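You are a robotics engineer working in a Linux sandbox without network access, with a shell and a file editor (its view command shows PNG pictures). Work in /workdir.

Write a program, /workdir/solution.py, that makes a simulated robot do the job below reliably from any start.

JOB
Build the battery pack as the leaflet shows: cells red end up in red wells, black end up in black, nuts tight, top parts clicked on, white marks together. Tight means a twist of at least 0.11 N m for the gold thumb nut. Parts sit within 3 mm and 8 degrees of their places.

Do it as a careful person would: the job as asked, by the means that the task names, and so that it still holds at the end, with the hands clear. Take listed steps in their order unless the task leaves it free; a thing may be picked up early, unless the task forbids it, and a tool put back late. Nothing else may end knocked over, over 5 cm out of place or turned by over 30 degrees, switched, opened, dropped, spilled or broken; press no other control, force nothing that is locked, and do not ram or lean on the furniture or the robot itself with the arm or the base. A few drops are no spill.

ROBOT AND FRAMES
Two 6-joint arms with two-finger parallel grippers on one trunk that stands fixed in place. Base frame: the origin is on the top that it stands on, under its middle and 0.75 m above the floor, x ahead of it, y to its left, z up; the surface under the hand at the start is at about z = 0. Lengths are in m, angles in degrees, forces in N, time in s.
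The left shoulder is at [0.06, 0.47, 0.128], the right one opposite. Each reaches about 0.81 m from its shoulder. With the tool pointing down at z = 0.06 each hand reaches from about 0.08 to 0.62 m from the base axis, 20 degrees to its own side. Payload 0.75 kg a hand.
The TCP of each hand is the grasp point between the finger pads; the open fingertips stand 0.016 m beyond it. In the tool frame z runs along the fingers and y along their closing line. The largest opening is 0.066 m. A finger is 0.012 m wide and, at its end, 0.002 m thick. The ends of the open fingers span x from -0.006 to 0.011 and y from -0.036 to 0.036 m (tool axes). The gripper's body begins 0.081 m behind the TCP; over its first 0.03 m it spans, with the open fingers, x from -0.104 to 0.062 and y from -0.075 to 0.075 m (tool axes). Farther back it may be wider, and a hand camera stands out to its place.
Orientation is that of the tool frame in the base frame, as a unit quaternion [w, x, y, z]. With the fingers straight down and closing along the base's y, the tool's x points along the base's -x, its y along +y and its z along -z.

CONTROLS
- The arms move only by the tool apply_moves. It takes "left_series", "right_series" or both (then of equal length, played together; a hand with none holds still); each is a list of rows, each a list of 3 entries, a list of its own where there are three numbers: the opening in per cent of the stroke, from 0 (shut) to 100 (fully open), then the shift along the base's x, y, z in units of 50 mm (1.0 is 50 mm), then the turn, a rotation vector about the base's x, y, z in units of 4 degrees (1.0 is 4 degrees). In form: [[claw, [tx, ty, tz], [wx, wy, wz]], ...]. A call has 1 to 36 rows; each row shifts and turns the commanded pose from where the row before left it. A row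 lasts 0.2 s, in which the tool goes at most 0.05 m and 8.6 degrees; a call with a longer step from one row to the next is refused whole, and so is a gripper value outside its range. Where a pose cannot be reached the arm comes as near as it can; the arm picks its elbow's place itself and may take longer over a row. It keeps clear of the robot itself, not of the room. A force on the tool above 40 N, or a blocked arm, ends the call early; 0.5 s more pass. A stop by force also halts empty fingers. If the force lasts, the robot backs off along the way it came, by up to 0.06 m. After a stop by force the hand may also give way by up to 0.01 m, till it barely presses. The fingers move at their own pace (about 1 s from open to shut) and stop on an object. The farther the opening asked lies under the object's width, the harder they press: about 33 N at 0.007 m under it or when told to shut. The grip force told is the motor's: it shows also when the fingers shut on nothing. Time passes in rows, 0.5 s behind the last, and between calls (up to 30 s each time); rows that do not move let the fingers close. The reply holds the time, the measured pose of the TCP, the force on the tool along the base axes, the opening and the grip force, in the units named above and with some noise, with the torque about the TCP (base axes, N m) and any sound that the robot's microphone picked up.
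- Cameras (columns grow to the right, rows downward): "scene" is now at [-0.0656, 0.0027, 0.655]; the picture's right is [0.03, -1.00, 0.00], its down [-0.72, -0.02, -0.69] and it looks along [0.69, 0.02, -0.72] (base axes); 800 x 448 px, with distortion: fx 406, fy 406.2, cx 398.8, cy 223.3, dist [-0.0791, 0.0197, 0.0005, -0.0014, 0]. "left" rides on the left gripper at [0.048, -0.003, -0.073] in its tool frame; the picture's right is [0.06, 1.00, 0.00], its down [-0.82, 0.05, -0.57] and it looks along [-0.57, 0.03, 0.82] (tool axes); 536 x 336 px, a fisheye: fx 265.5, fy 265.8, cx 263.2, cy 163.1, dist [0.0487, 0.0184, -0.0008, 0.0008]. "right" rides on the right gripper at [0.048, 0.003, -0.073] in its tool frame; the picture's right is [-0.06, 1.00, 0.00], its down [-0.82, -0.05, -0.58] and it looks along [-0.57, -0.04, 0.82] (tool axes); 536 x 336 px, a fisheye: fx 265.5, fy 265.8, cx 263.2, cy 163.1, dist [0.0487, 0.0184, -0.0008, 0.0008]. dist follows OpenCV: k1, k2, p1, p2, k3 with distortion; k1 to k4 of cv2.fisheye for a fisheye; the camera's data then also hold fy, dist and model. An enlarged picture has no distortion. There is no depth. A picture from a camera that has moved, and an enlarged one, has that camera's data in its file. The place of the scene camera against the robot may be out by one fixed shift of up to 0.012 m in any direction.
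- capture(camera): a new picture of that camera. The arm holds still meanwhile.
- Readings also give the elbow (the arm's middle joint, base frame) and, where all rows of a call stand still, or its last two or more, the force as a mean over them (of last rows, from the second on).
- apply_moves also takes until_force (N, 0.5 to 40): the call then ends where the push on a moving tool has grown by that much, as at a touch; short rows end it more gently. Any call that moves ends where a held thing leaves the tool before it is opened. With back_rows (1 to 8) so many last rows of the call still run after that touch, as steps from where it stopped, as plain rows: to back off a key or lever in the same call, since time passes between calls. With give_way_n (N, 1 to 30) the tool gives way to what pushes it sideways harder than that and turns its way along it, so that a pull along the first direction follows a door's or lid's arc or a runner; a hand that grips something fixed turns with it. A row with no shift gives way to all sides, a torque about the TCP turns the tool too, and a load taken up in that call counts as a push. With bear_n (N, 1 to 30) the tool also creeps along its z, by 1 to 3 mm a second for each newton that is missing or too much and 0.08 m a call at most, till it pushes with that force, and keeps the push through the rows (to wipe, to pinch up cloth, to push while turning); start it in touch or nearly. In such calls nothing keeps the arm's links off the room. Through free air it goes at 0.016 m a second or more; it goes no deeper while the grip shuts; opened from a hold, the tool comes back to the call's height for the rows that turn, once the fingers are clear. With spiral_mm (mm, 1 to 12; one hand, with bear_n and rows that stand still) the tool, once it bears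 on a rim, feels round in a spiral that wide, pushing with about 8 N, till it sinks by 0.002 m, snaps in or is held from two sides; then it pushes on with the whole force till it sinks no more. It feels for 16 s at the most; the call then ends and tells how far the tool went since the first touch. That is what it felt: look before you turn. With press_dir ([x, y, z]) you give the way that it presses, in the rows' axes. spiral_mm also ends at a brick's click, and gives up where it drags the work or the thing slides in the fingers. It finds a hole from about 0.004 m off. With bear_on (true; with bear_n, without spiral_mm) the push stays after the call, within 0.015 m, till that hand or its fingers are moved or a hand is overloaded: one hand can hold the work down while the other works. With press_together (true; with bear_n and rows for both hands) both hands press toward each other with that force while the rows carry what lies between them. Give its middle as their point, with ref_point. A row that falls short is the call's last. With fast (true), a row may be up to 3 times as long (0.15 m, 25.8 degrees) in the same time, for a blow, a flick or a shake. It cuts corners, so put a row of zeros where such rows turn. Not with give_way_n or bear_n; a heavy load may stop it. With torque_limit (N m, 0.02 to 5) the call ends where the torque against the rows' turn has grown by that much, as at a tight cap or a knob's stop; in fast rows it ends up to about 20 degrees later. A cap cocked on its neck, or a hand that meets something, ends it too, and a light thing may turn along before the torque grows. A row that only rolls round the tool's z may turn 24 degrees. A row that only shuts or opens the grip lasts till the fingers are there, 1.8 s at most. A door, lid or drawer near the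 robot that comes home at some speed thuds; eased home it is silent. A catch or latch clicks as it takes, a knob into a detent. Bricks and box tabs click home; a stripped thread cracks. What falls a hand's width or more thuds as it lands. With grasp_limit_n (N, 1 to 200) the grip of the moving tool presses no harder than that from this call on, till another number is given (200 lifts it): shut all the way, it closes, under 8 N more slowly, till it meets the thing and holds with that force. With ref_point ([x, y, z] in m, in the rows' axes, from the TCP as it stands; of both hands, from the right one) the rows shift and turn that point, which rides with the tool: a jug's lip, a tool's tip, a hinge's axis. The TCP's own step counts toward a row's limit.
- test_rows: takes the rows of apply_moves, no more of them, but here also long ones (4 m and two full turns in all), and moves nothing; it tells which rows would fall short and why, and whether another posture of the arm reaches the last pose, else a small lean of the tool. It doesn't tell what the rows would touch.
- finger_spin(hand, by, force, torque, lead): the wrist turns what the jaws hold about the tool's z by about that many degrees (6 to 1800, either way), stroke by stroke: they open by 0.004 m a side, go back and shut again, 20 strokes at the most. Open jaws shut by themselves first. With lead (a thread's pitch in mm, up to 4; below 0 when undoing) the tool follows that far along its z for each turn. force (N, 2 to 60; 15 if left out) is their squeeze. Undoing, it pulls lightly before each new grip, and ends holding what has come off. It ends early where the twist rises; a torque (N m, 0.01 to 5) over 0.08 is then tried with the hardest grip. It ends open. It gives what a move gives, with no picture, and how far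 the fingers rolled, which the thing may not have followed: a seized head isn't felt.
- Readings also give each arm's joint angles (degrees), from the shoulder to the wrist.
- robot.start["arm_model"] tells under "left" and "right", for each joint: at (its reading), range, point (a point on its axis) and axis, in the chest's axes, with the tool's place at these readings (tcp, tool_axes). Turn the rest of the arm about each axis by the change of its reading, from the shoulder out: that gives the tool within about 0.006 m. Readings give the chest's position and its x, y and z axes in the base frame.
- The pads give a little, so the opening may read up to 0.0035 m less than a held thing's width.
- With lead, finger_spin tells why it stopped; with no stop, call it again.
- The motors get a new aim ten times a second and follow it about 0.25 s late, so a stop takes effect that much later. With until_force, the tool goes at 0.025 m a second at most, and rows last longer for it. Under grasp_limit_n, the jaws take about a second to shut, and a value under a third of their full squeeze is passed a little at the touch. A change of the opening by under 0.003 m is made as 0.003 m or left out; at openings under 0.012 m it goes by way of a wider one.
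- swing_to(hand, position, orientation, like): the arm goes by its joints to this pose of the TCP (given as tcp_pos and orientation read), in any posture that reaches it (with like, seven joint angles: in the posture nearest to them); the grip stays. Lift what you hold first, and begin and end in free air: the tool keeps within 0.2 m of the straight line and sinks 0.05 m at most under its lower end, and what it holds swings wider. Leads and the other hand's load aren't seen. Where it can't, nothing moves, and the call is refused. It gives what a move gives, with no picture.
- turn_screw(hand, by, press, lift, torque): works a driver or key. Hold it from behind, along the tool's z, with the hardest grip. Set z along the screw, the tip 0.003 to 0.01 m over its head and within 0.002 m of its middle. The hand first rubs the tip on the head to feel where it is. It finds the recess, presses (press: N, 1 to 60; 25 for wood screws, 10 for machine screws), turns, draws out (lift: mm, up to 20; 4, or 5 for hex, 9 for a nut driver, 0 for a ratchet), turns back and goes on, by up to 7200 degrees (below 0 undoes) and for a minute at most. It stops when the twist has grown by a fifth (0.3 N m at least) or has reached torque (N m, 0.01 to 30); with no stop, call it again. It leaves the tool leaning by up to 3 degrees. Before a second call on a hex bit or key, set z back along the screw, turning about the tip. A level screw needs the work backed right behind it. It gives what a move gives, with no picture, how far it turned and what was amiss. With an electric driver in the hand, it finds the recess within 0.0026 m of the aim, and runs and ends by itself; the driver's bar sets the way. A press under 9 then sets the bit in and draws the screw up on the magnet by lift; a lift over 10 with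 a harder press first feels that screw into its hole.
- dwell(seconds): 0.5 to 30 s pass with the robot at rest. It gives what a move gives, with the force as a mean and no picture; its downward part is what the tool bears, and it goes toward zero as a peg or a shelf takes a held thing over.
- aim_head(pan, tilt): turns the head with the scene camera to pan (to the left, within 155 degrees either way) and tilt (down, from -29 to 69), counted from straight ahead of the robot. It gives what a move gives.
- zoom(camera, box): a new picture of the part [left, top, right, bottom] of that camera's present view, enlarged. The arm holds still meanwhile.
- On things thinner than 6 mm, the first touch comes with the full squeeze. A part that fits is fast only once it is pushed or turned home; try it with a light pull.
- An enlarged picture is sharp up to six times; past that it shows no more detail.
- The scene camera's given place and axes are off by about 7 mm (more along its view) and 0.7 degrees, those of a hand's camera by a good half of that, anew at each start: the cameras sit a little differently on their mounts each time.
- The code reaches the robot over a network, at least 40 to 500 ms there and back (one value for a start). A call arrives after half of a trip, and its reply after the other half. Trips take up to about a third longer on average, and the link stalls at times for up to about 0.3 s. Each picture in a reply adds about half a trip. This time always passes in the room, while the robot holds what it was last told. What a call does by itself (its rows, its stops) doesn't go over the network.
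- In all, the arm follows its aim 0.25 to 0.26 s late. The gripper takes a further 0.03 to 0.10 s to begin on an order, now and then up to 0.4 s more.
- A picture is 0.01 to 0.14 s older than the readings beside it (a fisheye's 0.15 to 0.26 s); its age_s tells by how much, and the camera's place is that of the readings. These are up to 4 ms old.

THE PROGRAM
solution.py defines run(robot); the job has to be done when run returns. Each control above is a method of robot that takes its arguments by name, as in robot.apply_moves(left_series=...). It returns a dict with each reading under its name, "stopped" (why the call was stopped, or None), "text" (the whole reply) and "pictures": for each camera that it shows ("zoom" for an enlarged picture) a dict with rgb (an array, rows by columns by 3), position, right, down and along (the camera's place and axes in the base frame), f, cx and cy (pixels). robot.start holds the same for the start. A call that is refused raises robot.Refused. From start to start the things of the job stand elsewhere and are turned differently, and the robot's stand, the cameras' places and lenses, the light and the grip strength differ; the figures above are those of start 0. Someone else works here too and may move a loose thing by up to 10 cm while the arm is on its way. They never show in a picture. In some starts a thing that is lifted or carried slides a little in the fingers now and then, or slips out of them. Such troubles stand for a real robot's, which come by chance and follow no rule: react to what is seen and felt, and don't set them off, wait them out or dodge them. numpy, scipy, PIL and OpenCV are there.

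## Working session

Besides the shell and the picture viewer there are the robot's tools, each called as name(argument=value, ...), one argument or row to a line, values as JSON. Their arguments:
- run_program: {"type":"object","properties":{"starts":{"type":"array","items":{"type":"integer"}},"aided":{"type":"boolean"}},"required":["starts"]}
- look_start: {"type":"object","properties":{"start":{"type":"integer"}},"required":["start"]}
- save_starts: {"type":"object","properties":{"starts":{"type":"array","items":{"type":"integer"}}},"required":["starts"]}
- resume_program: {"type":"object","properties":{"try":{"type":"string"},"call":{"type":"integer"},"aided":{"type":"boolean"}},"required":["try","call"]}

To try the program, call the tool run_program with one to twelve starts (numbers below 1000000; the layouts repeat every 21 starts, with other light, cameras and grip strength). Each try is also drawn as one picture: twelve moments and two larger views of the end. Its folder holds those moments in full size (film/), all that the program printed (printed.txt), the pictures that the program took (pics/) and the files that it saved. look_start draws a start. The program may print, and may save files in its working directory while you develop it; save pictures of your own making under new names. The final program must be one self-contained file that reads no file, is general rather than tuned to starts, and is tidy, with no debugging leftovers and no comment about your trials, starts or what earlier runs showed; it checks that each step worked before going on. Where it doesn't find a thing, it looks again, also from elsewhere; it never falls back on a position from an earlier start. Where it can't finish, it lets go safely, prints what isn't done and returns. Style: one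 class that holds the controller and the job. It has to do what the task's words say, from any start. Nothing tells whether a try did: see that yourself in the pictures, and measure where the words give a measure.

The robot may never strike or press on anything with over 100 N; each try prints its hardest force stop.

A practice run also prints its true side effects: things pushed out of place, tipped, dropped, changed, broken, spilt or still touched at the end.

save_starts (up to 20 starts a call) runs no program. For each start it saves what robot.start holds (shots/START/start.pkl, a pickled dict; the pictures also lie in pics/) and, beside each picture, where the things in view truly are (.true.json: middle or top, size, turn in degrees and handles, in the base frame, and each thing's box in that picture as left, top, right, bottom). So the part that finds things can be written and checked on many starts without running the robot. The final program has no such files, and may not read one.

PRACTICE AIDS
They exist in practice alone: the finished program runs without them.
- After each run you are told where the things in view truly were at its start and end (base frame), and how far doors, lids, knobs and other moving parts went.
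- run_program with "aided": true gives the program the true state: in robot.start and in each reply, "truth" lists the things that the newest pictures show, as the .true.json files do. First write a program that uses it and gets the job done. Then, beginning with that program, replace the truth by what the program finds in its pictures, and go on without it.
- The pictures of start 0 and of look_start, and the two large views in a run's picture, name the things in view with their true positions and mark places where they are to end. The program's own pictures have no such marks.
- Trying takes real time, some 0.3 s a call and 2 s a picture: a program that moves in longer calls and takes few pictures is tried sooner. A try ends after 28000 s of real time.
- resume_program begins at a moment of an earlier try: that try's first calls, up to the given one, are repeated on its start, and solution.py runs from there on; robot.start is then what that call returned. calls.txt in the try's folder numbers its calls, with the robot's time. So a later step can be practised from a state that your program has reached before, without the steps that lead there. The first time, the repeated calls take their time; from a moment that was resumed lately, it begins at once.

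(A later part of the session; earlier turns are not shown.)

```bash
cd /workdir && cat src/45_handling.py
```

```text
    # ------------------------------------------------------------ planning

    def site(self, arm, part, holds, poses, play, lift=35):
        """All ways for an arm to hold a part at each of these poses, by pose, spin and grasp, with their costs.

        The jaws open by the play there, and the hand has to come from so far above; with no lift, it is in the air.
        """
        spun = np.array(poses)[:, None] @ part.kind.spins
        hands = spun[:, :, None] @ np.array([hold.T for hold in holds])
        cost = posture_cost(arm, hands, 27 if arm.held else 34) + aversion(arm, hands)
        cost += [1 + hold.cost / 2 for hold in holds]
        return Record(arm=arm, shape=part.shape, holds=holds, poses=spun, play=play, lift=lift, hands=hands,
                      cost=cost, least=cost.min(1), known=set(), obstacles=self.obstacles(without=part))

    def examine(self, site, index):
        """What the arm would touch or hide in one way to hold a part, as a cost."""
        arm, T = site.arm, site.hands[index]
        span = site.holds[index[2]].span
        opening = min(span + site.play, FULL_OPENING)
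        away = shifted(T, site.lift * Z) if site.lift else T @ pose(-40 * Z)
        if (cost := posture_cost(arm, away, 18 if arm.held else 24)) >= BLOCKED:
            return BLOCKED
        bodies = arm_bodies(arm.base, T, opening)
        if (near := crowding(bodies, site.obstacles)) >= BLOCKED:
            return BLOCKED
        closing = [tip for gap in (span + 1, (span + opening) / 2) for tip in arm_bodies(arm.base, T, gap)[:2]]
        if crowding(closing, site.obstacles) >= BLOCKED:
            return BLOCKED
        if not arm.held:
            near += crowding(bodies[:5], obstacle_set([body(site.shape, site.poses[index[:2]])]))
        hidden = cast(bodies[2:], self.eye[:3, 3], unit(place(T, [TIP]) - self.eye[:3, 3]))[3][0] >= 0
        return near + 2 * hidden + (cost + crowding(arm_bodies(arm.base, away, opening), site.obstacles)) / 4

    def cheapest(self, steps):
        """The cheapest route along some steps (see cheapest_chain); only what seems cheapest is examined."""
        def charge(site, index, cost):
            site.cost[index] += cost
            site.least[index[0]] = site.cost[index[0]].min(0)
            return cost

        best = Record(cost=BLOCKED / 5, stops=[])
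        for count in range(3000 if all(steps) else 0):
            cost, stops = cheapest_chain(steps)
            if cost + count / 50 >= best.cost:
                break
            for site, index in sorted(stops, key=lambda stop: len(stop[0].poses)):
                if index not in site.known and cost < best.cost:
                    site.known.add(index)
                    cost += charge(site, index, self.examine(site, index) - 1)
            meeting = [arm_bodies(site.arm.base, site.hands[index], 40)[4:] for site, index in stops if not site.lift]
            if cost < best.cost and meeting and crowding(meeting[0], obstacle_set(meeting[1])) > 1:
                charge(*stops[2], 3)
            elif cost < best.cost:
                best = Record(cost=cost, stops=[
                    Record(arm=site.arm, aloft=not site.lift, T=site.poses[index[:2]], spin=index[1],
                           hold=site.holds[index[2]]) for site, index in stops])
        return best

    def resting_poses(self, part, R):
        """Poses in which a part, lying as the rotation tells, could be laid down on free spots of the tray or mat."""
        others = [thing for thing in self.obstacles(without=part).bodies if not among(thing.shape, (TRAY, BENCH))]
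        spots = [(x, y, self.floor(place(self.tray.T, [x, y, 0])) - TRAY_FLOOR)
                 for x in (-105, -70, -20, 40) for y in range(-540, 541, 40)]
        turns = [turn(yaw * Z) @ R for yaw in range(0, 360 // len(part.kind.spins) if abs(R[2, 2]) > 0.9 else 360, 15)]
        centre = part.shape.middle
        poses = np.array([self.tray.T @ pose(spot - (R @ centre) * [1, 1, 0] - (part.shape.points @ R[2]).min() * Z, R)
                          for spot in spots for R in turns])
        ground = place(poses, part.shape.probes) * [1, 1, 0] + (TRAY_FLOOR + 4) * Z
        return list(poses[gaps(ground, others + [body(TRAY_FITTINGS, self.tray.T)], 14).min(1) > 13])

    def makeshifts(self, arm, part):
        """Some grasps, askew or off centre if need be, by which an arm can take a part from where it lies."""
        holds, skews, offsets = [], (0, 12, -12, 24, -24), (0, 5, -5)
        for hold, skew, aside, along in itertools.product(part.kind.grasps[::2], skews, offsets, offsets):
            T = part.T @ hold.T
            T = about(place(T, TIP), skew * Z) @ shifted(T, along * np.cross(T[:3, 1], Z)) @ pose(aside * Y)
            cost = hold.cost + (abs(skew) + abs(aside) + abs(along)) / 3
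            holds.append(grasp(inverse(part.T) @ T, hold.width, cost, skew))
        site = self.site(arm, part, holds, [part.T], 14)
        order = np.argsort(site.cost + np.random.default_rng(0).uniform(0, 6, site.cost.shape), axis=None)[:1500]
        ways = (index for index in zip(*np.unravel_index(order, site.cost.shape)) if site.cost[index] < BLOCKED)
        return list(itertools.islice((holds[index[2]] for index in ways if self.examine(site, index) < 20), 30))

    def legs(self, part, arms, first, last, holds=None):
        """For each arm, the two sites between which it could carry a part; first and last give poses and room."""
        legs = []
        for arm in arms:
            usable = holds(arm, part) if holds else part.kind.grasps
            for poses, *room in (first, last):
                if usable and len(poses) == 1:
                    least = self.site(arm, part, usable, poses, *room).least[0]
                    usable = list(itertools.compress(usable, least < BLOCKED))
            if usable:
                legs.append([self.site(arm, part, usable, *end) for end in (first, last)])
        return legs

    def routes(self, part, seat):
        """Ever more roundabout routes to a seat: directly, from hand to hand, or by laying the part down on the way."""
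        start, end = ([part.T], 14), ([seat], 7, part.kind.gates[0] + 28)
        yield [self.legs(part, self.arms, start, end)]
        if part.kind is CELL:
            aloft = [pose(point, turn(yaw * Z) @ ON_SIDE) @ pose(-CELL.shape.middle) for yaw in range(0, 360, 30)
                     for point in ([430, -130, 170], [430, 130, 170], [480, 0, 220])], 20, 0
            by_the_foot = [hold for hold in CELL.grasps if place(seat @ hold.T, TIP)[2] < WELL_FLOOR + CELL_LENGTH / 2]
            for giver in sorted(self.arms, key=lambda arm: norm(arm.base - middle(part))):
                yield [self.legs(part, [giver], start, aloft, lambda *_: by_the_foot),
                       self.legs(part, [self.other(giver)], aloft, end)]
        if poses := self.resting_poses(part, part.kind.rests[0]):
            laid_down = poses, 14
            onward = self.legs(part, self.arms, laid_down, end)
            yield [self.legs(part, self.arms, start, laid_down), onward]
            away = self.legs(part, self.arms, start, laid_down, self.makeshifts)
            yield [away, onward]
            holds = part.kind.grasps[::len(part.kind.grasps) // 100 + 1]
            yield [away, self.legs(part, self.arms, laid_down, laid_down, lambda *_: holds), onward]

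    def plan(self, parts, seat):
        """The best route by which one of some parts can get to a seat; roundabout ones are tried only as needed."""
        parts, found = sorted(parts, key=lambda part: norm(middle(part) - seat[:3, 3])), []
        rounds = itertools.zip_longest(*[self.routes(part, seat) for part in parts], fillvalue=[[]])
        for count, choices in enumerate(rounds):
            for part, steps in zip(parts, choices):
                route = self.cheapest(steps)
                found += [Record(part=part, **vars(route))] if route.stops else []
                if len(found) > 1 and min(one.cost for one in found) < 22 + 8 * count:
                    break
            if found and min(one.cost for one in found) < 22 + 8 * count:
                break
        if not found:
            for part in parts:
                part.score = 0
            raise RuntimeError('no way was found to bring a part to its place')
        return min(found, key=lambda one: one.cost)

    def way_for_held(self, arm, choices, lift=35):
        """The best pose for a part as it truly lies in the fingers, from the first list of poses that has one."""
        hold = grasp(inverse(arm.grip), arm.width)
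        for poses in filter(None, choices):
            if stops := self.cheapest([[[self.site(arm, arm.held, [hold], poses, 7, lift)] * 2]]).stops:
                return stops[0]
        raise RuntimeError(f'the {arm.name} hand cannot set the {arm.held.kind.name} down as it holds it')

    # ------------------------------------------------------------ handling

    def forget(self, part):
        self.parts = [one for one in self.parts if one is not part]

    def close_on(self, arm, part, hold):
        """Shuts the fingers on a part and checks by their opening that it is between them."""
        self.set_jaws(arm, 0)
        if not hold.width - 5 < arm.opening < hold.span + 2.5:
            self.set_jaws(arm, hold.span + 14)
            return False
        squared = arm.opening < (hold.width + hold.span) / 2 - 1
        off_centre = place(inverse(arm.T) @ part.T @ hold.T, TIP)[1]
        part.T = about(place(arm.T, TIP), squared * hold.skew * Z) @ shifted(part.T, -off_centre * arm.T[:3, 1])
        arm.held, arm.width, arm.grip = part, hold.width if squared else hold.span, inverse(arm.T) @ part.T
        return True

    def rise(self, arm, height):
        self.glide(arm, shifted(true_pose(arm, arm.aim), height * Z), 6)
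        self.trust(arm)

    def lift_off(self, arm):
        """Takes a hand up from its work; shut fingertips that lie lower than the cover are drawn back from its rim."""
        height = place(arm.T, TIP)[2]
        if height < COVER_SEAT and not (arm.claw or arm.held):
            self.rise(arm, 12)
            self.glide(arm, arm.T @ pose(-60 * Z), 8)
            self.trust(arm)
        elif height < 150:
            self.rise(arm, 35)

    def pick(self, part, stop):
        arm, hold = stop.arm, stop.hold
        part.T = stop.T
        rise = place(part.T, part.shape.points)[:, 2].max() - place(part.T @ hold.T, TIP)[2] + 14
        self.park(self.other(arm))
        self.travel(arm, shifted(part.T @ hold.T, rise * Z), hold.span + 14)
        for doubt in (3, 1):
            self.look(arm, part, doubt * np.array([1, 1, 0.8]), doubt, 1 + doubt)
            if part.score < 0.28:
                self.forget(part)
                raise RuntimeError(f'the {part.kind.name} is no longer where it was')
            level(part)
            T = part.T @ hold.T
            self.settle(arm, shifted(T, (rise - 8) * Z), place(T, TIP) + rise * Z, [1, 1, 4, 1, 1, 1], 3)
        self.nudge(arm, T, place(T, TIP), [0.4, 0.4, 0.5, 0.5, 0.5, 0.5])
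        self.settle(arm, T, place(T, TIP), [1, 1, 1, 1.2, 1.2, 1.2], 5)
        grasped = self.close_on(arm, part, hold)
        self.rise(arm, rise + 12)
        if not grasped:
            raise RuntimeError(f'the fingers missed the {part.kind.name}')

    def look_at_held(self, arm, doubt, *also):
        part = arm.held
        self.look(arm, part, doubt, 2.5 * doubt * min(1, 40 / part.shape.radius), 1.5 + doubt, also=also)
        if part.score < 0.15:
            raise RuntimeError(f'the {part.kind.name} has slipped')

    def let_go(self, arm, play=8):
        arm.held = None
        self.set_jaws(arm, arm.width + play)

    def hand_over(self, part, give, take):
        giver, taker = give.arm, take.arm
        self.travel(giver, give.T @ inverse(giver.grip))
        self.look_at_held(giver, 1.5)
        hold = grasp(inverse(give.T) @ take.T @ take.hold.T, take.hold.width)
        self.travel(taker, part.T @ hold.T @ pose(-45 * Z), hold.width + 24)
        for back in (22, 0):
            self.look(taker, part, 1, 1, 4)
            giver.grip = inverse(giver.T) @ part.T
            T = part.T @ hold.T @ pose(-back * Z)
            self.glide(taker, T, 6)
            self.settle(taker, T, place(T, TIP), [0.8, 0.8, 0.8, 1.2, 1.2, 1.2], 4)
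        if not self.close_on(taker, part, hold):
            raise RuntimeError('the second hand missed the cell')
        self.let_go(giver, 22)
        self.glide(giver, giver.T @ pose(-45 * Z), 8)
        self.park(giver)

    def lay_down(self, arm, *wishes):
        """Lays the held part on the tray: as wished, or else in any way that it can lie, or just as it is held."""
        part = arm.held
        anyhow = ([shifted(T, short * Z) for T in self.resting_poses(part, R)]
                  for short in (0, 4, 10) for R in part.kind.rests + [part.T[:3, :3]])
        T = self.way_for_held(arm, itertools.chain([wishes], anyhow)).T
        self.travel(arm, shifted(T, 25 * Z) @ inverse(arm.grip))
        self.look(arm, part, 1.5, 3)
        self.glide(arm, shifted(T, 8 * Z) @ inverse(arm.grip), 6)
        self.settle(arm, shifted(T, 6 * Z) @ inverse(arm.grip), T[:3, 3], [3, 3, 2, 1, 1, 2], 2)
        self.glide(arm, shifted(T, -2 * Z) @ inverse(arm.grip), 3)
        self.let_go(arm, 12)
        part.T = T
        self.rise(arm, 30)
        self.look(arm, part, 3, 3, 5)

    def bear(self, arm, point, force, push_fit=False):
        """Pushes down at a point, harder and harder up to a force or till a click, and eases off again.

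        With a push fit the hand circles while the push is light, so that a part that hangs on a rim finds its way in,
        and it keeps a little of the push at the end, so as not to draw the part out again.
        """
        def push(motions, to):
            path = [reading_for(arm, motion @ T) for motion in motions]
            return self.play(arm, path, 2, Record(point=point, forces=np.linspace(reached, to, len(path) + 1)[1:]))

        T, clicks, reached, straight = true_pose(arm, arm.aim), self.clicks, 0, [pose()] * 4
        ring = [shifted(about(point, np.sin(np.radians(2 * a)) * Z), 1.3 * turn(a * Z) @ X) for a in range(0, 360, 45)]
        circling = [ring[:3], ring[3:6], ring[6:]] if push_fit else []
        steps = [(motions, stage) for stage in np.linspace(0, force, int(np.ceil(force / 10)) + 1)[1:]
                 for motions in [straight] + (circling if stage < 18 else [])]
        for motions, stage in steps + [(straight[:2], force)]:
            reached = 0 if push(motions, stage) else stage
            self.note('bear', arm)
            T = shifted(T, min(arm.T[2, 3] - T[2, 3] - 1, 0) * Z)
            if self.clicks > clicks:
                break
        push(straight, 6 * push_fit)

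    def insert(self, arm, target):
        """Lowers the held part into its seat past each of its gates, feeling for the way where it is stopped."""
        part, gates, clicks = arm.held, arm.held.kind.gates, self.clicks
        spin = part.kind.spins[self.way_for_held(arm, [[self.seat(target)]], gates[0] + 28).spin]
        foot = part.shape.middle - np.sign(target.T[2, 2]) * (part.shape.high - part.shape.low)[2] / 2 * Z
        long = norm(part.shape.high[:2]) / 60
        turns = [0.7 / max(long, 1)] * 2 + [3 if len(part.kind.spins) > 2 else min(0.3 / long, 0.8)]

        def seat():
            return self.seat(target) @ spin

        def offset():
            return np.r_[place(part.T, foot) - place(seat(), foot), twist_between(seat(), part.T)[5]]

        def aim(height, lead=np.zeros(3)):
            T = shifted(about(seat()[:3, 3], lead[2] * Z) @ seat(), [*lead[:2], height])
            return T @ inverse(arm.grip), place(T, foot)

        def next_gate(margin):
            """Looks for the first gate that the part, with its higher end, has not passed by a margin."""
            self.look_at_held(arm, 0.6, seat())
            self.note('looked', arm, seat())
            heights = place(part.T, part.shape.points)[:, 2] - place(seat(), part.shape.points)[:, 2]
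            height = max(heights.mean(), heights.max() - 1) if norm(offset()[:2]) < 6 else np.inf
            ahead = [gate for gate in gates if height > gate - margin]
            part.place = None if ahead == gates else target
            return max(ahead, default=0)

        def feel(gate, attempt):
            lead = np.zeros(3)
            for k, depth in enumerate(LIGHT_FEEL if attempt % 2 else FIRM_FEEL):
                self.nudge(arm, *aim(gate - depth, lead), [0.15, 0.15, 1, *turns], 3)
                self.note('feel', arm, seat())
                if offset()[2] < gate - 2:
                    break
                bearing = 1.1 * k + 2.4 * attempt
                spot = (0.35 + 0.04 * attempt) * np.sqrt(k) * np.array([np.cos(bearing), np.sin(bearing), 0])
                lead = lead + np.clip(spot - offset()[[0, 1, 3]], -1.2, 1.2) * [1, 1, turns[2] < 3]
                lead = spot + np.clip(lead - spot, [-1.8, -1.8, -1], [1.8, 1.8, 1])
            self.trust(arm)

        def click_home():
            """Pushes till the part clicks; returns the gate from which to start again if it stays high."""
            for _ in range(2):
                if self.clicks == clicks:
                    self.glide(arm, aim(offset()[2] - 2)[0], 3)
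                    self.bear(arm, aim(0)[1], part.kind.push, push_fit=True)
                    self.note('pushed', arm, seat())
                if self.clicks == clicks and next_gate(gates[0] - 2.7):
                    return gates[0]
            return 0

        self.travel(arm, aim(gates[0] + 28)[0])
        self.look_at_held(arm, 2, seat())
        gate, tried = gates[0], []
        while gate:
            if tried.count(gate) == 8:
                raise RuntimeError(f'the {part.kind.name} does not go into its place')
            if joint_angles(arm.base, aim(gate + 9)[0])[2] < JOINT_LOW[2] + 3:
                raise RuntimeError(f'the {part.kind.name} has turned too far in the fingers')
            tried.append(gate)
            self.glide(arm, aim(gate + 9)[0], 6)
            self.settle(arm, *aim(gate + 7), [0.8, 0.8, 2, *turns], 3)
            if next_gate(1.5) > gate:
                gate = gates[0]
                continue
            self.settle(arm, *aim(gate + 3.5), [0.5, 0.5, 1.5, *turns], 3)
            feel(gate, tried.count(gate) - 1)
            gate = next_gate(0.5 if target.on else 1.5)
            if target.on and not gate:
                gate = click_home()
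        if part.kind is NUT:
            self.swing(arm, arm.T, middle(part), 0, self.free_arc(arm, arm.T, part, self.obstacles()), 3)
            self.drive(arm, [arm.aim], 0)
        elif not target.on:
            self.glide(arm, aim(-1)[0], 3)
            self.note('down', arm, seat())
            self.bear(arm, aim(0)[1], part.kind.push)
            self.note('pushed', arm, seat())
        self.let_go(arm)
        self.rise(arm, 35)
        clicked = bool(target.on) and self.clicks > clicks
        part.T = seat() if clicked else part.T
        self.confirm(arm, part, clicked)

    def touch(self, arms, part, point, turns, run_up):
        """Sets shut fingertips down on a point that goes with a part; returns the arm that suited best."""
        arm, T = self.best_pose(arms, [pose(point + 3 * Z, R) @ pose(-TIP + 5 * np.sign(R[2, 0].round(3)) * X)
                                       for R in turns], 0)
        hand = inverse(part.T) @ T
        self.note('touch', arm, T)
        self.park(self.other(arm))
        self.travel(arm, shifted(T, 10 * Z) @ pose(-run_up * Z), 0)
        for height in (6, 1):
            self.look(arm, part, 0.4, 0.4)
            self.glide(arm, shifted(part.T @ hand, height * Z), 6)
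            self.settle(arm, shifted(part.T @ hand, height * Z), point, [1, 1, 2, 2, 2, 2], 3)
        self.nudge(arm, shifted(part.T @ hand, -5 * Z), point, [0.4, 0.4, 1, 2, 2, 2], 3)
        return arm

    def press(self, part):
        """Presses a part home with shut fingertips; a push fit that lies low and does not click was home already."""
        above = middle(part) + 100 * Z
        top = above - cast([part], above, -Z[None])[0][0] * Z
        turns = [tool(azimuth, lean) for azimuth in range(0, 360, 15) for lean in range(-50, 51, 10)]
        clicks, arm = self.clicks, self.touch(self.arms, part, top, turns, 8)
        low = self.miss(part, part.place)[1] < 0.9
        self.bear(arm, top, min(2 * part.kind.push, 34))
        self.rise(arm, 25)
        self.set_jaws(arm, 40)
        self.confirm(arm, part, bool(part.place.on) and (low or self.clicks > clicks))

    # ------------------------------------------------------------ the nuts

    def free_arc(self, arm, T, nut, obstacles):
        """By how many degrees a hand is free to go clockwise round a nut from a pose, with its elbow well bent."""
        last = joint_angles(arm.base, T)
        for degrees in np.arange(0, 166, SWING_STEP):
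            hand = about(middle(nut), -degrees * Z) @ T
            q = joint_angles(arm.base, hand)
            if (np.abs(q - last).max() > 20 or q[2] - arm.errors[2] < 46 or posture_cost(arm, hand) > 3.6
                    or crowding(arm_bodies(arm.base, hand, NUT_OPENING), obstacles) > 6):
                return max(degrees - SWING_STEP, 0)
            last = q
        return degrees

    def longest_stroke(self, arm, nut):
        """The first pose and the arc of the longest stroke by which an arm can turn a nut."""
        obstacles, strokes = self.obstacles(arm, nut), []
        for hold in NUT.grasps:
            degrees = 0
            while degrees < 360 and hold.T[2, 2] < -0.55:
                T = nut.T @ hinge(2, -degrees) @ hold.T
                arc = self.free_arc(arm, T, nut, obstacles)
                if arc and crowding(arm_bodies(arm.base, shifted(T, 35 * Z), NUT_OPENING), obstacles) >= BLOCKED:
                    arc = 0
                strokes.append((arc - 60 * T[2, 2] - 5 * aversion(arm, T), T, arc))
                degrees += arc + SWING_STEP
        return max(strokes, key=lambda stroke: (stroke[2] > 0, stroke[0]))[1:]

    def swing(self, arm, T, axis, first, last, force=0, slide=0 * Z, **limits):
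        """Takes a hand round an upright axis between two clockwise angles from a pose, bearing down with a force."""
        shares = np.linspace(0, 1, int(np.ceil(abs(last - first) / SWING_STEP)) + 1)[1:]
        path = [reading_for(arm, shifted(about(axis, -(first + share * (last - first)) * Z) @ T, share * slide))
                for share in shares]
        return self.play(arm, path, 2, Record(point=axis, forces=np.full(len(path), force)), **limits)

    def pull_tight(self, arm, axis, arc):
        """Turns a held nut on in small steps till it resists firmly; returns the twist that it reached, in N m."""
        T, moments, twists = arm.T, [], []
        for degrees in np.arange(0, min(arc, 39) + 1, 3):
            stopped = self.swing(arm, T, axis, degrees - 3, degrees, 7)
            moments.append(arm.moment @ arm.T[:3, 2] / arm.T[2, 2])
            twists.append(np.mean(moments[-2:]) - moments[0])
            self.note('twist', arm, moments)
            if stopped or twists[-1] > 0.21:
                break
        return max(twists)

    def pin_down(self, arm, nut):
        """Sets fingertips on the corner of the holder that is far from a nut, to keep it from turning with the nut."""
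        corner = place(self.holder.T, [-38, -1.1 * nut.place.T[1, 3], WELL_FLOOR])
        turns = [tool(heading(corner - arm.base) + turned, lean) for turned in range(-45, 46, 15) for lean in (36, 44)]
        self.touch([arm], self.seated(COVER), corner, turns, 60)

    def tighten(self, nut):
        """Runs a nut down stroke by stroke while the other hand holds the pack, and pulls it tight once it resists.

        Each stroke also draws the nut a little toward where it stood, from which the strokes would make it creep.
        """
        def tie():
            nut.T = shifted(self.seat(nut.place), np.clip(self.miss(nut, nut.place)[1], -0.5, 6) * Z)

        def in_sight():
            tie()
            self.look(arm, nut, [0.05, 0.05, 0.6], 0.05, 4, 1.5)
            self.note('nut', nut, helper)
            return nut.score > 0.25

        tie()
        self.recover()
        arm, helper = self.arms[::int(np.sign(nut.place.T[1, 3]))]
        pinned = self.longest_stroke(arm, nut)[1] > 40 and self.attempt(self.pin_down, helper, nut)
        if not pinned:
            self.recover()
            self.survey()
            arm, helper = sorted(self.arms, key=lambda one: -self.longest_stroke(one, nut)[1])
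        tie()
        T, arc = self.longest_stroke(arm, nut)
        self.note('stroke', arm, T, arc)
        if not arc:
            raise RuntimeError('no hand can turn the nut')
        hand, home, resists, tight = shifted(T, -middle(nut)), middle(nut), False, False
        self.travel(arm, shifted(T, 22 * Z), NUT_OPENING)
        if in_sight():
            self.settle(arm, shifted(hand, middle(nut) + 12 * Z), middle(nut), [1.5, 1.5, 3, 1, 1, 2], 3)
        for _ in range(int(3600 / max(arc, 40))):
            if pinned:
                self.drive(helper, [helper.aim], 1, Record(point=place(helper.T, TIP), forces=[10]))
            if not in_sight():
                break
            axis, seen, low = middle(nut), nut.T, self.miss(nut, nut.place)[1] < 0.8
            self.settle(arm, shifted(hand, axis), axis, [0.7, 0.7, 1, 0.8, 0.8, 3], 4)
            if not self.close_on(arm, nut, grasp(inverse(seen) @ arm.T, NUT.grasps[0].width)):
                raise RuntimeError('the fingers missed the nut')
            start, slide = true_pose(arm, arm.aim), np.clip(0.3 * (home - axis), -1.5, 1.5) * [1, 1, 0]
            if resists and low:
                tight, resists = self.pull_tight(arm, axis, arc) > 0.16, False
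            else:
                resists = bool(self.swing(arm, start, axis, 0, arc, 3, slide, torque_limit=0.1 + 0.1 * resists))
            self.drive(arm, [arm.aim], 0)
            self.let_go(arm, NUT_OPENING - arm.width)
            self.trust(arm)
            nut.T = seen
            if tight:
                break
            self.swing(arm, shifted(hand, axis + 1.5 * Z), axis, -twist_between(start, arm.T)[5], 0)
        self.lift_off(arm)
        self.lift_off(helper)
        self.confirm(arm, nut, tight)
```

```bash
cd /workdir && cat src/40_class.py
```

```text
# ---------------------------------------------------------------- the controller and the job

class PackBuilder:
    """Drives the arms and cameras, keeps a model of the bench, and builds the pack.

    A step that does not work out raises RuntimeError; the job then looks at the bench anew and tries again.
    """

    def __init__(self, robot):
        self.robot = robot
        self.lenses = dict(robot.start['pictures'])
        self.tints = {camera: [] for camera in self.lenses}
        self.fixtures, self.parts = [], []
        self.eye = self.holder = self.tray = self.plate = None
        self.clicks = 0
        self.arms = [self.new_arm('left', 1), self.new_arm('right', -1)]

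    # ------------------------------------------------------------ readings

    def new_arm(self, name, side):
        arm = Record(name=name, side=side, shoulder=np.array([60, 470 * side, 128]), T=None, way=np.zeros(6),
                     rest=pose([330, 620 * side, 260], tool(30 * side, 0)), claw=100, held=None, width=0, shunned=[],
                     errors=0 * ERROR_SPREAD, doubt=np.diag(ERROR_SPREAD ** 2), calibrated=False)
        self.read_arm(arm, self.robot.start)
        arm.given_mount = arm.mount = inverse(tool_pose(arm.shoulder, arm.read)) @ camera_pose(self.lenses[name])
        self.trust(arm)
        return arm

    def call(self, control, **arguments):
        reply = getattr(self.robot, control)(**arguments)
        heard = str(reply.get('heard'))
        self.clicks += ('click' in heard or 'snap' in heard) - ('pop' in heard)
        for arm in self.arms:
            if arm.name + '_tcp_pos' in reply:
                self.read_arm(arm, reply)
        return reply

    def read_arm(self, arm, reply):
        """Takes in the readings of an arm; what was known to hold only near its last pose fades."""
        arm.opening, arm.moment = 1000 * reply[arm.name + '_opening'], np.array(reply[arm.name + '_moment'])
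        R = Rotation.from_quat(np.roll(reply[arm.name + '_orientation'], -1)).as_matrix()
        arm.read = joint_angles(arm.shoulder, pose(1000 * np.array(reply[arm.name + '_tcp_pos']), R))
        if arm.T is not None:
            fade = np.ones(len(arm.errors))
            fade[-6:] = np.exp(-apart(arm.T, true_pose(arm, arm.read)) @ [1, 3] / 200)
            arm.errors, arm.doubt = fade * arm.errors, np.outer(fade, fade) * arm.doubt
            arm.doubt += np.diag((1 - fade ** 2) * ERROR_SPREAD ** 2)
        self.picture_arm(arm)

    def picture_arm(self, arm):
        arm.base, arm.T = arm.shoulder + arm.errors[6:9], true_pose(arm, arm.read)
        arm.bodies = arm_bodies(arm.base, arm.T, arm.opening)
        if arm.held:
            arm.held.T = arm.T @ arm.grip

    def other(self, arm):
        return self.arms[arm is self.arms[0]]

    # ------------------------------------------------------------ moving

    def trust(self, arm):
        """Takes a free arm to be at rest where its command, its sag and its friction put it."""
        arm.aim = arm.read
        arm.command = tool_pose(arm.shoulder, arm.read + sag(arm.read) + FRICTION * arm.way)

    def play(self, arm, path, rest=1, push=None, **limits):
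        """Plays a path of joint readings and returns why it was cut short, if it was.

        Each joint is led by its sag and its friction, and by what it takes to bear down with the forces of a push.
        A hard push leaves the friction out, which would show as a sideways force and set off the force stop.
        """
        rows = []
        for k, read in enumerate(path):
            arm.way = np.where(np.abs(read - arm.aim) > 0.003, np.sign(read - arm.aim), arm.way)
            lead = sag(read) + FRICTION * arm.way
            if push:
                lever = np.degrees(jacobian(arm.base, read + arm.errors[:6], push.point)[2])
                lead -= push.forces[k] * lever / STIFFNESS + FRICTION * arm.way * ramp(push.forces[k], 18, 26)
            target = tool_pose(arm.shoulder, read + lead)
            twist = twist_between(arm.command, target)
            count = int(max(norm(twist[:3]) / 48, norm(twist[3:]) / 8.3)) + 1
            rows += [[arm.claw, list(twist[:3] / count / 50), list(twist[3:] / count / 4)]] * count
            arm.aim, arm.command = read, target
        rows += [[arm.claw, [0, 0, 0], [0, 0, 0]]] * rest
        for first in range(0, len(rows), 36):
            reply = self.call('apply_moves', **{arm.name + '_series': rows[first:first + 36]}, **limits)
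            if reply['stopped']:
                for one in self.arms:
                    gave_way = 10 * (one is arm and 'force' in reply['stopped'])
                    one.aim, one.command = one.read, shifted(tool_pose(one.shoulder, one.read), gave_way * Z)
                return reply['stopped']
            if 'out of reach' in reply['text']:
                self.trust(arm)
                return 'a pose was out of reach'
        return None

    def drive(self, arm, path, rest=1, push=None):
        """Plays a path that has to run to its end."""
        if stopped := self.play(arm, path, rest, push):
            self.play(arm, [arm.aim], 2)
            self.trust(arm)
            raise RuntimeError(f'the {arm.name} arm was stopped ({stopped})')

    def set_jaws(self, arm, opening):
        arm.claw = float(np.clip(100 * opening / FULL_OPENING, 0, 100))
        self.drive(arm, [], rest=3)

    def glide(self, arm, T, pace=10):
        """Moves the hand on a straight line."""
        start = true_pose(arm, arm.aim)
        count = int(apart(start, T) @ [1, 3] / pace) + 1
        self.drive(arm, [reading_for(arm, between(start, T, (k + 1) / count)) for k in range(count)])

    def nudge(self, arm, T, point, slack, pace=6):
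        """Moves the hand a short way, sparing joints that would have to turn back against their friction.

        slack tells how much a miss of the point and of the hand's turn matters along each axis.
        """
        wanted = wrap(reading_for(arm, T) - arm.aim)
        J = jacobian(arm.base, arm.aim + arm.errors[:6], point) / np.array(slack)[:, None]
        choices = []
        for used in itertools.product((0, 1), repeat=6):
            A = J * used
            step = np.linalg.solve(A.T @ A + 1e-3 * np.eye(6), A.T @ J @ wanted)
            unsure = (step * arm.way < 0) * 0.7 * FRICTION + 0.03 * np.abs(step) + 0.01 * np.array(used)
            choices.append((norm(J @ (step - wanted)) ** 2 + norm(J * unsure) ** 2, step))
        step = min(choices, key=lambda choice: choice[0])[1]
        count = int(norm(jacobian(arm.base, arm.aim)[:3] @ step) / pace) + 1
        self.drive(arm, [arm.aim + step * (k + 1) / count for k in range(count)])

    def settle(self, arm, T, point, slack, tries=6):
        """Nudges a free hand till it is at a pose, within the slack."""
        local = place(inverse(T), point)
        for _ in range(tries):
            self.trust(arm)
            miss = np.r_[place(arm.T, local) - point, twist_between(T, arm.T)[3:]]
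            if norm(miss / slack) < 1.2:
                break
            self.nudge(arm, T, point, slack)
        self.trust(arm)

    def obstacles(self, arm=None, without=None):
        """All that an arm must not run into."""
        bodies = self.fixtures + [part for part in self.lying() if part is not without]
        return obstacle_set(bodies + (self.other(arm).bodies if arm else []))

    def travel(self, arm, T, opening=None):
        """Swings the arm by its joints to a pose, raised at the shoulder as far as the things on the way ask."""
        if opening is not None:
            arm.claw = float(np.clip(100 * opening / FULL_OPENING, 0, 100))
        start, goal, obstacles = arm.read, reading_for(arm, T), self.obstacles(arm)

        def rows_for(a, b):
            return max(np.abs(b - a).max() / 6, apart(true_pose(arm, a), true_pose(arm, b))[0] / 35) + 1e-3

        def cost_of(a, b, limit):
            cost = 0
            for share in np.linspace(1, 0, int(1.5 * rows_for(a, b)) + 1, endpoint=False):
                hand = true_pose(arm, a + share * (b - a))
                load = [body(arm.held.shape, hand @ arm.grip)] if arm.held else []
                movers = arm_bodies(arm.base, hand, arm.opening) + load
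                gone, left = apart(hand, arm.T)[0], apart(hand, T)[0]
                cost += min(crowding(movers, obstacles, min(25, 0.4 * gone, 0.4 * left)), 100 if gone < 30 else BLOCKED)
                if cost > limit:
                    break
            return cost

        best, corners = BLOCKED, None
        for lifts in sorted(itertools.product((0, 4, 9, 16, 26, 40), repeat=2), key=sum):
            way = [start, start - lifts[0] * np.eye(6)[1], goal - lifts[1] * np.eye(6)[1], goal]
            cost = 0.15 * sum(map(rows_for, way, way[1:]))
            for a, b in ((way[1], way[2]), (way[0], way[1]), (way[2], way[3])):
                if cost < best and norm(b - a) > 0:
                    cost += cost_of(a, b, best - cost)
            if cost < best:
                best, corners = cost, way
        if corners is None:
            arm.shunned.append(T)
            raise RuntimeError(f'no clear way for the {arm.name} arm')
        marks = np.cumsum([0] + list(map(rows_for, corners, corners[1:])))
        count = int(marks[-1]) + 4
        speeds = np.minimum(np.minimum(np.arange(1, count + 1) / 2, np.arange(count, 0, -1) / 4), 1)
        along = np.cumsum(speeds) / speeds.sum() * marks[-1]
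        self.trust(arm)
        self.drive(arm, np.array([np.interp(along, marks, joint) for joint in np.transpose(corners)]).T)
        self.trust(arm)

    def park(self, arm):
        if apart(arm.T, arm.rest)[0] > 60:
            self.travel(arm, arm.rest)

    # ------------------------------------------------------------ looking

    def scene(self):
        return self.fixtures + self.parts + self.arms[0].bodies + self.arms[1].bodies

    def view(self, camera, T, points, scene):
        """An enlarged picture of some points by a camera that is at pose T."""
        reply = self.call('zoom', camera=camera, box=zoom_box(self.lenses[camera], place(inverse(T), points)))
        return make_view(reply['pictures']['zoom'], T, scene, self.tints[camera])

    def head_view(self, points):
        return self.view('scene', self.eye, points, self.scene())

    def hand_view(self, arm, points):
        ahead = [thing for thing in self.scene() if not among(thing, arm.bodies[4:])]
        return self.view(arm.name, arm.T @ arm.mount, points, ahead)

    def both_views(self, arm, points):
        self.call('dwell', seconds=0.5)
        return self.head_view(points), self.hand_view(arm, points)

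    def hand_freedom(self, arm, view):
        """The unknown motion of a hand with all that rides on it, as far as the arm's errors leave it open."""
        free = freedom([view] + arm.bodies + ([arm.held] if arm.held else []), arm.T[:3, 3], 1, 1)
        free.map = error_map(arm, arm.read)
        free.prior = free.map @ arm.doubt @ free.map.T + np.diag(np.repeat([0.15, 0.04], 3) ** 2)
        return free

    def lying(self):
        return [part for part in self.parts if not among(part, [arm.held for arm in self.arms])]

    def pack(self):
        return [self.holder, self.plate] + [part for part in self.lying() if part.place]

    def landmarks(self):
        """What shows best where the pack stands: the holder, and the cover once it is on."""
        return [self.holder] + [part for part in self.pack()[2:] if part.kind is COVER]

    def pack_freedom(self, shift):
        """The unknown slide of the holder on the tray, with all that is seated on it."""
        return freedom(self.pack(), self.holder.T[:3, 3], [shift, shift, 0.001], [0.001, 0.001, shift / 2])

    def learn(self, arm, free, view):
        """Updates the arm's errors from where its hand was seen; a great surprise shakes what was learnt before."""
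        if free.step @ inverse(free.prior) @ free.step > 40:
            more = np.diag(ERROR_SPREAD ** 2) / 4
            arm.doubt, free.prior = arm.doubt + more, free.prior + free.map @ more @ free.map.T
        gain = arm.doubt @ free.map.T @ inverse(free.prior)
        seen = arm.bodies[4].T
        arm.errors = arm.errors + gain @ free.step
        arm.doubt = arm.doubt - gain @ (free.prior - free.doubt) @ gain.T
        arm.errors[-6:] += twist_between(true_pose(arm, arm.read), seen)
        arm.mount = inverse(seen) @ view.T
        if arm.held:
            arm.grip = inverse(seen) @ arm.held.T
        self.picture_arm(arm)

    def look(self, arm, part, shift, twist, reach=3, slide=0.7, also=()):
        """Measures a hand, a part and the pack from both sides, in pictures that also hold other poses of the part.

        shift and twist tell how far the part may be from where it is thought to be, and slide how far the pack.
        """
        tips = place(arm.T, around(TIP - 10 * Z, [12, arm.opening / 2 + 10, 15]))
        head, hand = views = self.both_views(arm, np.vstack([tips, *[surround(part, T) for T in (part.T, *also)]]))
        free, marks = self.hand_freedom(arm, hand), [mark for mark in self.landmarks() if mark is not part]
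        fit([*itertools.product(views, [part] + marks + arm.bodies[:2]), (hand, self.tray)],
            [free, freedom([hand], hand.T[:3, 3], 0.15, 0.05), freedom([part], middle(part), shift, twist),
             self.pack_freedom(slide), *[freedom([cover], middle(cover), 0.3, 0.15) for cover in marks[1:]]], reach)
        share, count = agreement(views, *marks)
        if count > 120 and share < 0.25:
            raise RuntimeError('the holder has moved')
        rate(views, part)
        self.learn(arm, free, hand)
        return views

    def floor(self, point):
        return TRAY_FLOOR * (np.abs(place(inverse(self.tray.T), point)[:2]) < TRAY.high[:2]).all()

    def find_fixtures(self, pan, tilt):
        """Finds the holder on its tray, which also tells how the head camera truly sits, and the leaflet."""
        self.call('aim_head', pan=pan, tilt=tilt)
        self.fixtures = []
        self.lenses['scene'] = self.call('capture', camera='scene')['pictures']['scene']
        self.eye = camera_pose(self.lenses['scene'])
        for y in (0, 200, -200):
            view = self.head_view(around([490, y, 20], [170, 250, 20]))
            found = [recognise(view, blob, [BASE], lambda _: TRAY_FLOOR + WELL_FLOOR)
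                     for blob in blobs(view, RED) if 300 < blob.point[0] < 700 and blob.area > 500]
            if any(holder.score > 0.5 for holder in found):
                break
        else:
            raise RuntimeError('the holder was not found')
        seen = max(found, key=lambda holder: holder.score).T
        T = pose([*seen[:2, 3], TRAY_FLOOR], turn(heading(seen[:, 0]) * Z))
        self.eye = shifted(self.eye, T[:3, 3] - seen[:3, 3])
        self.fixtures = [body(shape, T) for shape in (HOLDER, TRAY, HOLDER_PLATE, BENCH)]
        self.holder, self.tray, self.plate = self.fixtures[:3]
        close = self.head_view(place(T, around([0, 0, 50], [60, 110, 60])))
        views = self.tiles() + [close]
        frees = [freedom(views, self.eye[:3, 3], 7, 0.7),
                 freedom(self.fixtures, T[:3, 3], [30, 30, 0.01], [0.001, 0.001, 3])]
        fit([(close, self.holder)], frees, 5)
        fit([(close, self.holder)] + [(view, self.tray) for view in views[:-1]], frees, 8)
        self.eye = close.T
        self.find_leaflet()

    def find_leaflet(self):
        view = self.head_view(around([200, 0, 0], [170, 480, 0]))
        T = leaflet_pose(view)
        leaflet = [body(shape, T) for shape in (LEAFLET_FOOT, LEAFLET_SHEET, LEAFLET_RIBS)]
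        view.scene += leaflet
        free = freedom(leaflet, middle(leaflet[0]), [10, 10, 0.01], [0.01, 0.01, 3])
        fit([(view, thing) for thing in leaflet[:2]], [free], 8)
        if agreement([view], leaflet[0])[0] < 0.4:
            raise RuntimeError('the leaflet was not found')
        self.fixtures += leaflet

    def tiles(self):
        return [self.head_view(place(self.tray.T, around([-10, y, 20], [190, 230, 20]))) for y in (0, -360, 360)]

    def missing(self):
        return [kind for kind, count in KIT if sum(part.kind is kind for part in self.parts) < count]

    def identify(self, point, kinds, close_up):
        """The loose part of one of these kinds that fits best at a point; close_up takes a view of some points."""
        size = 1.2 * max(kind.shape.radius for kind in kinds)
        close = unexplained(close_up(around(point, [size, size, 20])))
        part = recognise(close, Record(point=point, pixel=project(close, point)), kinds, self.floor)
        part.place, part.fast = None, False
        return part

    def search(self, view, close_up):
        """Adds the missing parts that a view shows, each after a close-up by the same camera."""
        for colour in (BLUE, TEAL, WHITE, ORANGE, GREEN, RED, GOLD):
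            tried = []
            while kinds := [kind for kind in self.missing() if kind.colour == colour]:
                rest = unexplained(view)
                fresh = [blob for blob in blobs(rest, colour) if blob.area > 120 and in_frame(view, blob.pixel, 40)
                         and self.on_bench(blob.point) and all(norm(blob.pixel - pixel) > 5 for pixel in tried)]
                if not fresh:
                    break
                tried.append(fresh[0].pixel)
                part = self.identify(fresh[0].point, kinds, close_up)
                if part.score > 0.36:
                    self.parts.append(part)
                    view.scene = view.scene + [part]

    def on_bench(self, point):
        x, y, _ = place(inverse(self.tray.T), point)
        return -260 < x < 200 and abs(y) < 620

    def loose(self, kind=None):
        return [part for part in self.lying() if not part.place and among(kind, (None, part.kind))]

    def find_pack(self, view):
        """Follows the holder, which lies loose on the tray, and looks for it farther off if it was moved."""
        pack, marks = self.pack(), self.landmarks()
        before, found = [thing.T for thing in pack], []
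        for yaw in (None, 0, 15, -15, 30, -30, 50, -50, 70, -70, 90, -90):
            for thing, T in zip(pack, before):
                thing.T = about(before[0][:3, 3], (yaw or 0) * Z) @ T
            if yaw is not None:
                rough_fit([(view, pack)], [freedom(pack, self.holder.T[:3, 3], [100, 100, 0.001], 0.001)], 120)
                fit([(view, mark) for mark in marks], [self.pack_freedom(10)], 10)
            fit([(view, mark) for mark in marks], [self.pack_freedom(2)], 4)
            share, count = agreement([view], *marks)
            found.append((share + 0.15 * (yaw is None), [thing.T for thing in pack]))
            if share > 0.5 or (yaw is None and count < 60):
                break
        for thing, T in zip(pack, max(found, key=lambda one: one[0])[1]):
            thing.T = T

    def survey(self):
        """Forgets the loose parts that are no longer where they were, and looks for those that are missing."""
        views = self.tiles()
        self.find_pack(views[0])
        for part in self.loose():
            share, count = agreement(views, part)
            if count > 15 and share < 0.3:
                self.forget(part)
        for view in views:
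            view.scene = self.scene()
            self.search(view, self.head_view)

    def search_place(self, target):
        """Adds a part that was lost sight of if it shows in or just over a place."""
        kind, seat = target.kind, self.seat(target)
        guesses = [body(kind.shape, shifted(seat, share * kind.gates[0] * Z), kind=kind, place=target, fast=False)
                   for share in (0, 0.5, 1)]
        view = self.head_view(surround(guesses[1], guesses[1].T))
        for part in guesses:
            view.scene = self.scene() + [part]
            fit([(view, part)], [freedom([part], middle(part), 1.5, 3)], 4)
            part.score = agreement([view], part)[0] * min(1, best_shift(view, [part], 2)[1] + 0.3)
        part = max(guesses, key=lambda guess: guess.score)
        self.note('guess', guesses)
        if part.score > 0.32:
            part.place = target if self.in_place(part) else None
            self.parts.append(part)

    def hunt(self, target):
        """Looks for the part for a place with the arms out of the way, and then from above with the hands' cameras."""
        for arm in self.arms:
            self.park(arm)
        self.survey()
        if not self.loose(target.kind):
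            self.search_place(target)
        for x, y in itertools.product((90, -110), (110, -110, 330, -330)):
            if self.loose(target.kind) or self.occupant(target):
                break
            self.attempt(self.search_from_above, place(self.tray.T, [x, y, 0]))

    def hover(self, spot):
        """Points the nearer hand's camera down at a spot; returns what takes its view of some points."""
        arm = min(self.arms, key=lambda one: norm(one.base - spot))
        self.park(self.other(arm))
        self.go_to_best(arm, [pose(spot, tool(azimuth, lean)) @ pose(-290 * arm.mount[:3, 2] - arm.mount[:3, 3])
                              for azimuth in range(0, 360, 30) for lean in (-35, -25, -15, 0, 15)], FULL_OPENING)
        self.call('dwell', seconds=0.5)
        return lambda points: self.hand_view(arm, points)

    def search_from_above(self, spot):
        close_up = self.hover(spot)
        self.search(close_up(around(spot, [130, 140, 0])), close_up)

    def inspect(self, part):
        """Recognises a doubtful part afresh from above, and goes by whichever reading fits better."""
        close_up = self.hover(middle(part))
        self.forget(part)
        self.parts.append(max(part, self.identify(middle(part), [part.kind], close_up), key=lambda one: one.score))
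        self.note('inspect', part, self.parts[-1])

    def best_pose(self, arms, poses, opening):
        """The arm and the one of these hand poses that suit each other best."""
        obstacles, least, best = self.obstacles(), BLOCKED, None
        for arm in arms:
            for cost, T in zip(posture_cost(arm, np.array(poses)) + aversion(arm, np.array(poses)), poses):
                if cost < least and (cost := cost + crowding(arm_bodies(arm.base, T, opening), obstacles)) < least:
                    least, best = cost, (arm, T)
        if not best:
            raise RuntimeError('no hand can get there')
        return best

    def go_to_best(self, arm, poses, opening):
        self.travel(*self.best_pose([arm], poses, 90), opening)

    def find_mount(self, arm):
        """Finds how a hand's camera truly sits, from the outlines of the fingers at two openings against the tray."""
        spots = [place(self.holder.T, [x, arm.side * y, z]) for x in (-90, -50) for y in (230, 300) for z in (125, 150)]
        self.go_to_best(arm, [pose(spot, tool(0, 0)) for spot in spots], 50)
        pairs = []
        for opening in (50, 16):
            self.set_jaws(arm, opening)
            view = self.hand_view(arm, place(arm.T, around(TIP - 15 * Z, [20, 45, 25])))
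            pairs += [(view, tip) for tip in arm.bodies[:2]]
        views = [view for view, _ in pairs[::2]]
        shifts = np.array(list(itertools.product(range(-11, 12), range(-11, 12), range(-17, 18)))) @ view.T[:3, :3].T
        best = shifts[sum(darkness(view, tip, shifts) for view, tip in pairs).argmax()]
        for view in views:
            view.T = shifted(view.T, best)
        fit(pairs, [freedom(views, view.T[:3, 3], 1.5, 0.4)], 1.5)
        arm.mount = inverse(arm.T) @ view.T
        self.note('mount', arm, pairs)

    def calibrate(self, arm):
        """Learns an arm's errors from views of the holder in several postures, in which the holder has to stay put."""
        arm.errors, arm.doubt, arm.mount = 0 * ERROR_SPREAD, np.diag(ERROR_SPREAD ** 2), arm.given_mount
        self.picture_arm(arm)
        self.find_mount(arm)
        stood, centre, sightings = self.holder.T, place(self.holder.T, [0, 0, 30]), 0
        azimuth = heading(centre - arm.base)
        for turned, lean, rolled, reach in ((0, 20, 0, 45), (25, 35, 35, 25), (-25, 25, -35, 15)):
            self.go_to_best(arm, [pose(centre + lift * Z, tool(azimuth + turned, lean + more) @ turn(rolled * Z))
                                  @ pose([-40, 0, -140]) for more in (0, 10, 20) for lift in (0, 30, 60, 90)], 30)
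            head, hand = self.both_views(arm, np.vstack([place(arm.T, around(TIP - 15 * Z, [20, 35, 25])),
                                                         place(self.holder.T, around([0, 0, 50], [45, 95, 55]))]))
            free = self.hand_freedom(arm, hand)
            rough_fit([(hand, [self.holder]), (head, arm.bodies[:5])], [free], reach)
            marks = [(hand, self.holder), (hand, self.tray)]
            fit(marks + [(hand, part) for part in self.parts], [free], 10)
            fit(marks, [free], 8)
            fit(marks + list(itertools.product((head, hand), arm.bodies[:2])),
                [free, freedom([hand], hand.T[:3, 3], 1, 0.2)], 3)
            if agreement([hand], self.holder)[0] > 0.4:
                self.learn(arm, free, hand)
                sightings += 1
            self.picture_arm(arm)
        self.park(arm)
        self.find_pack(self.head_view(place(stood, around([0, 0, 50], [150, 200, 50]))))
        arm.calibrated = sightings > 1 and apart(stood, self.holder.T)[0] < 4
```

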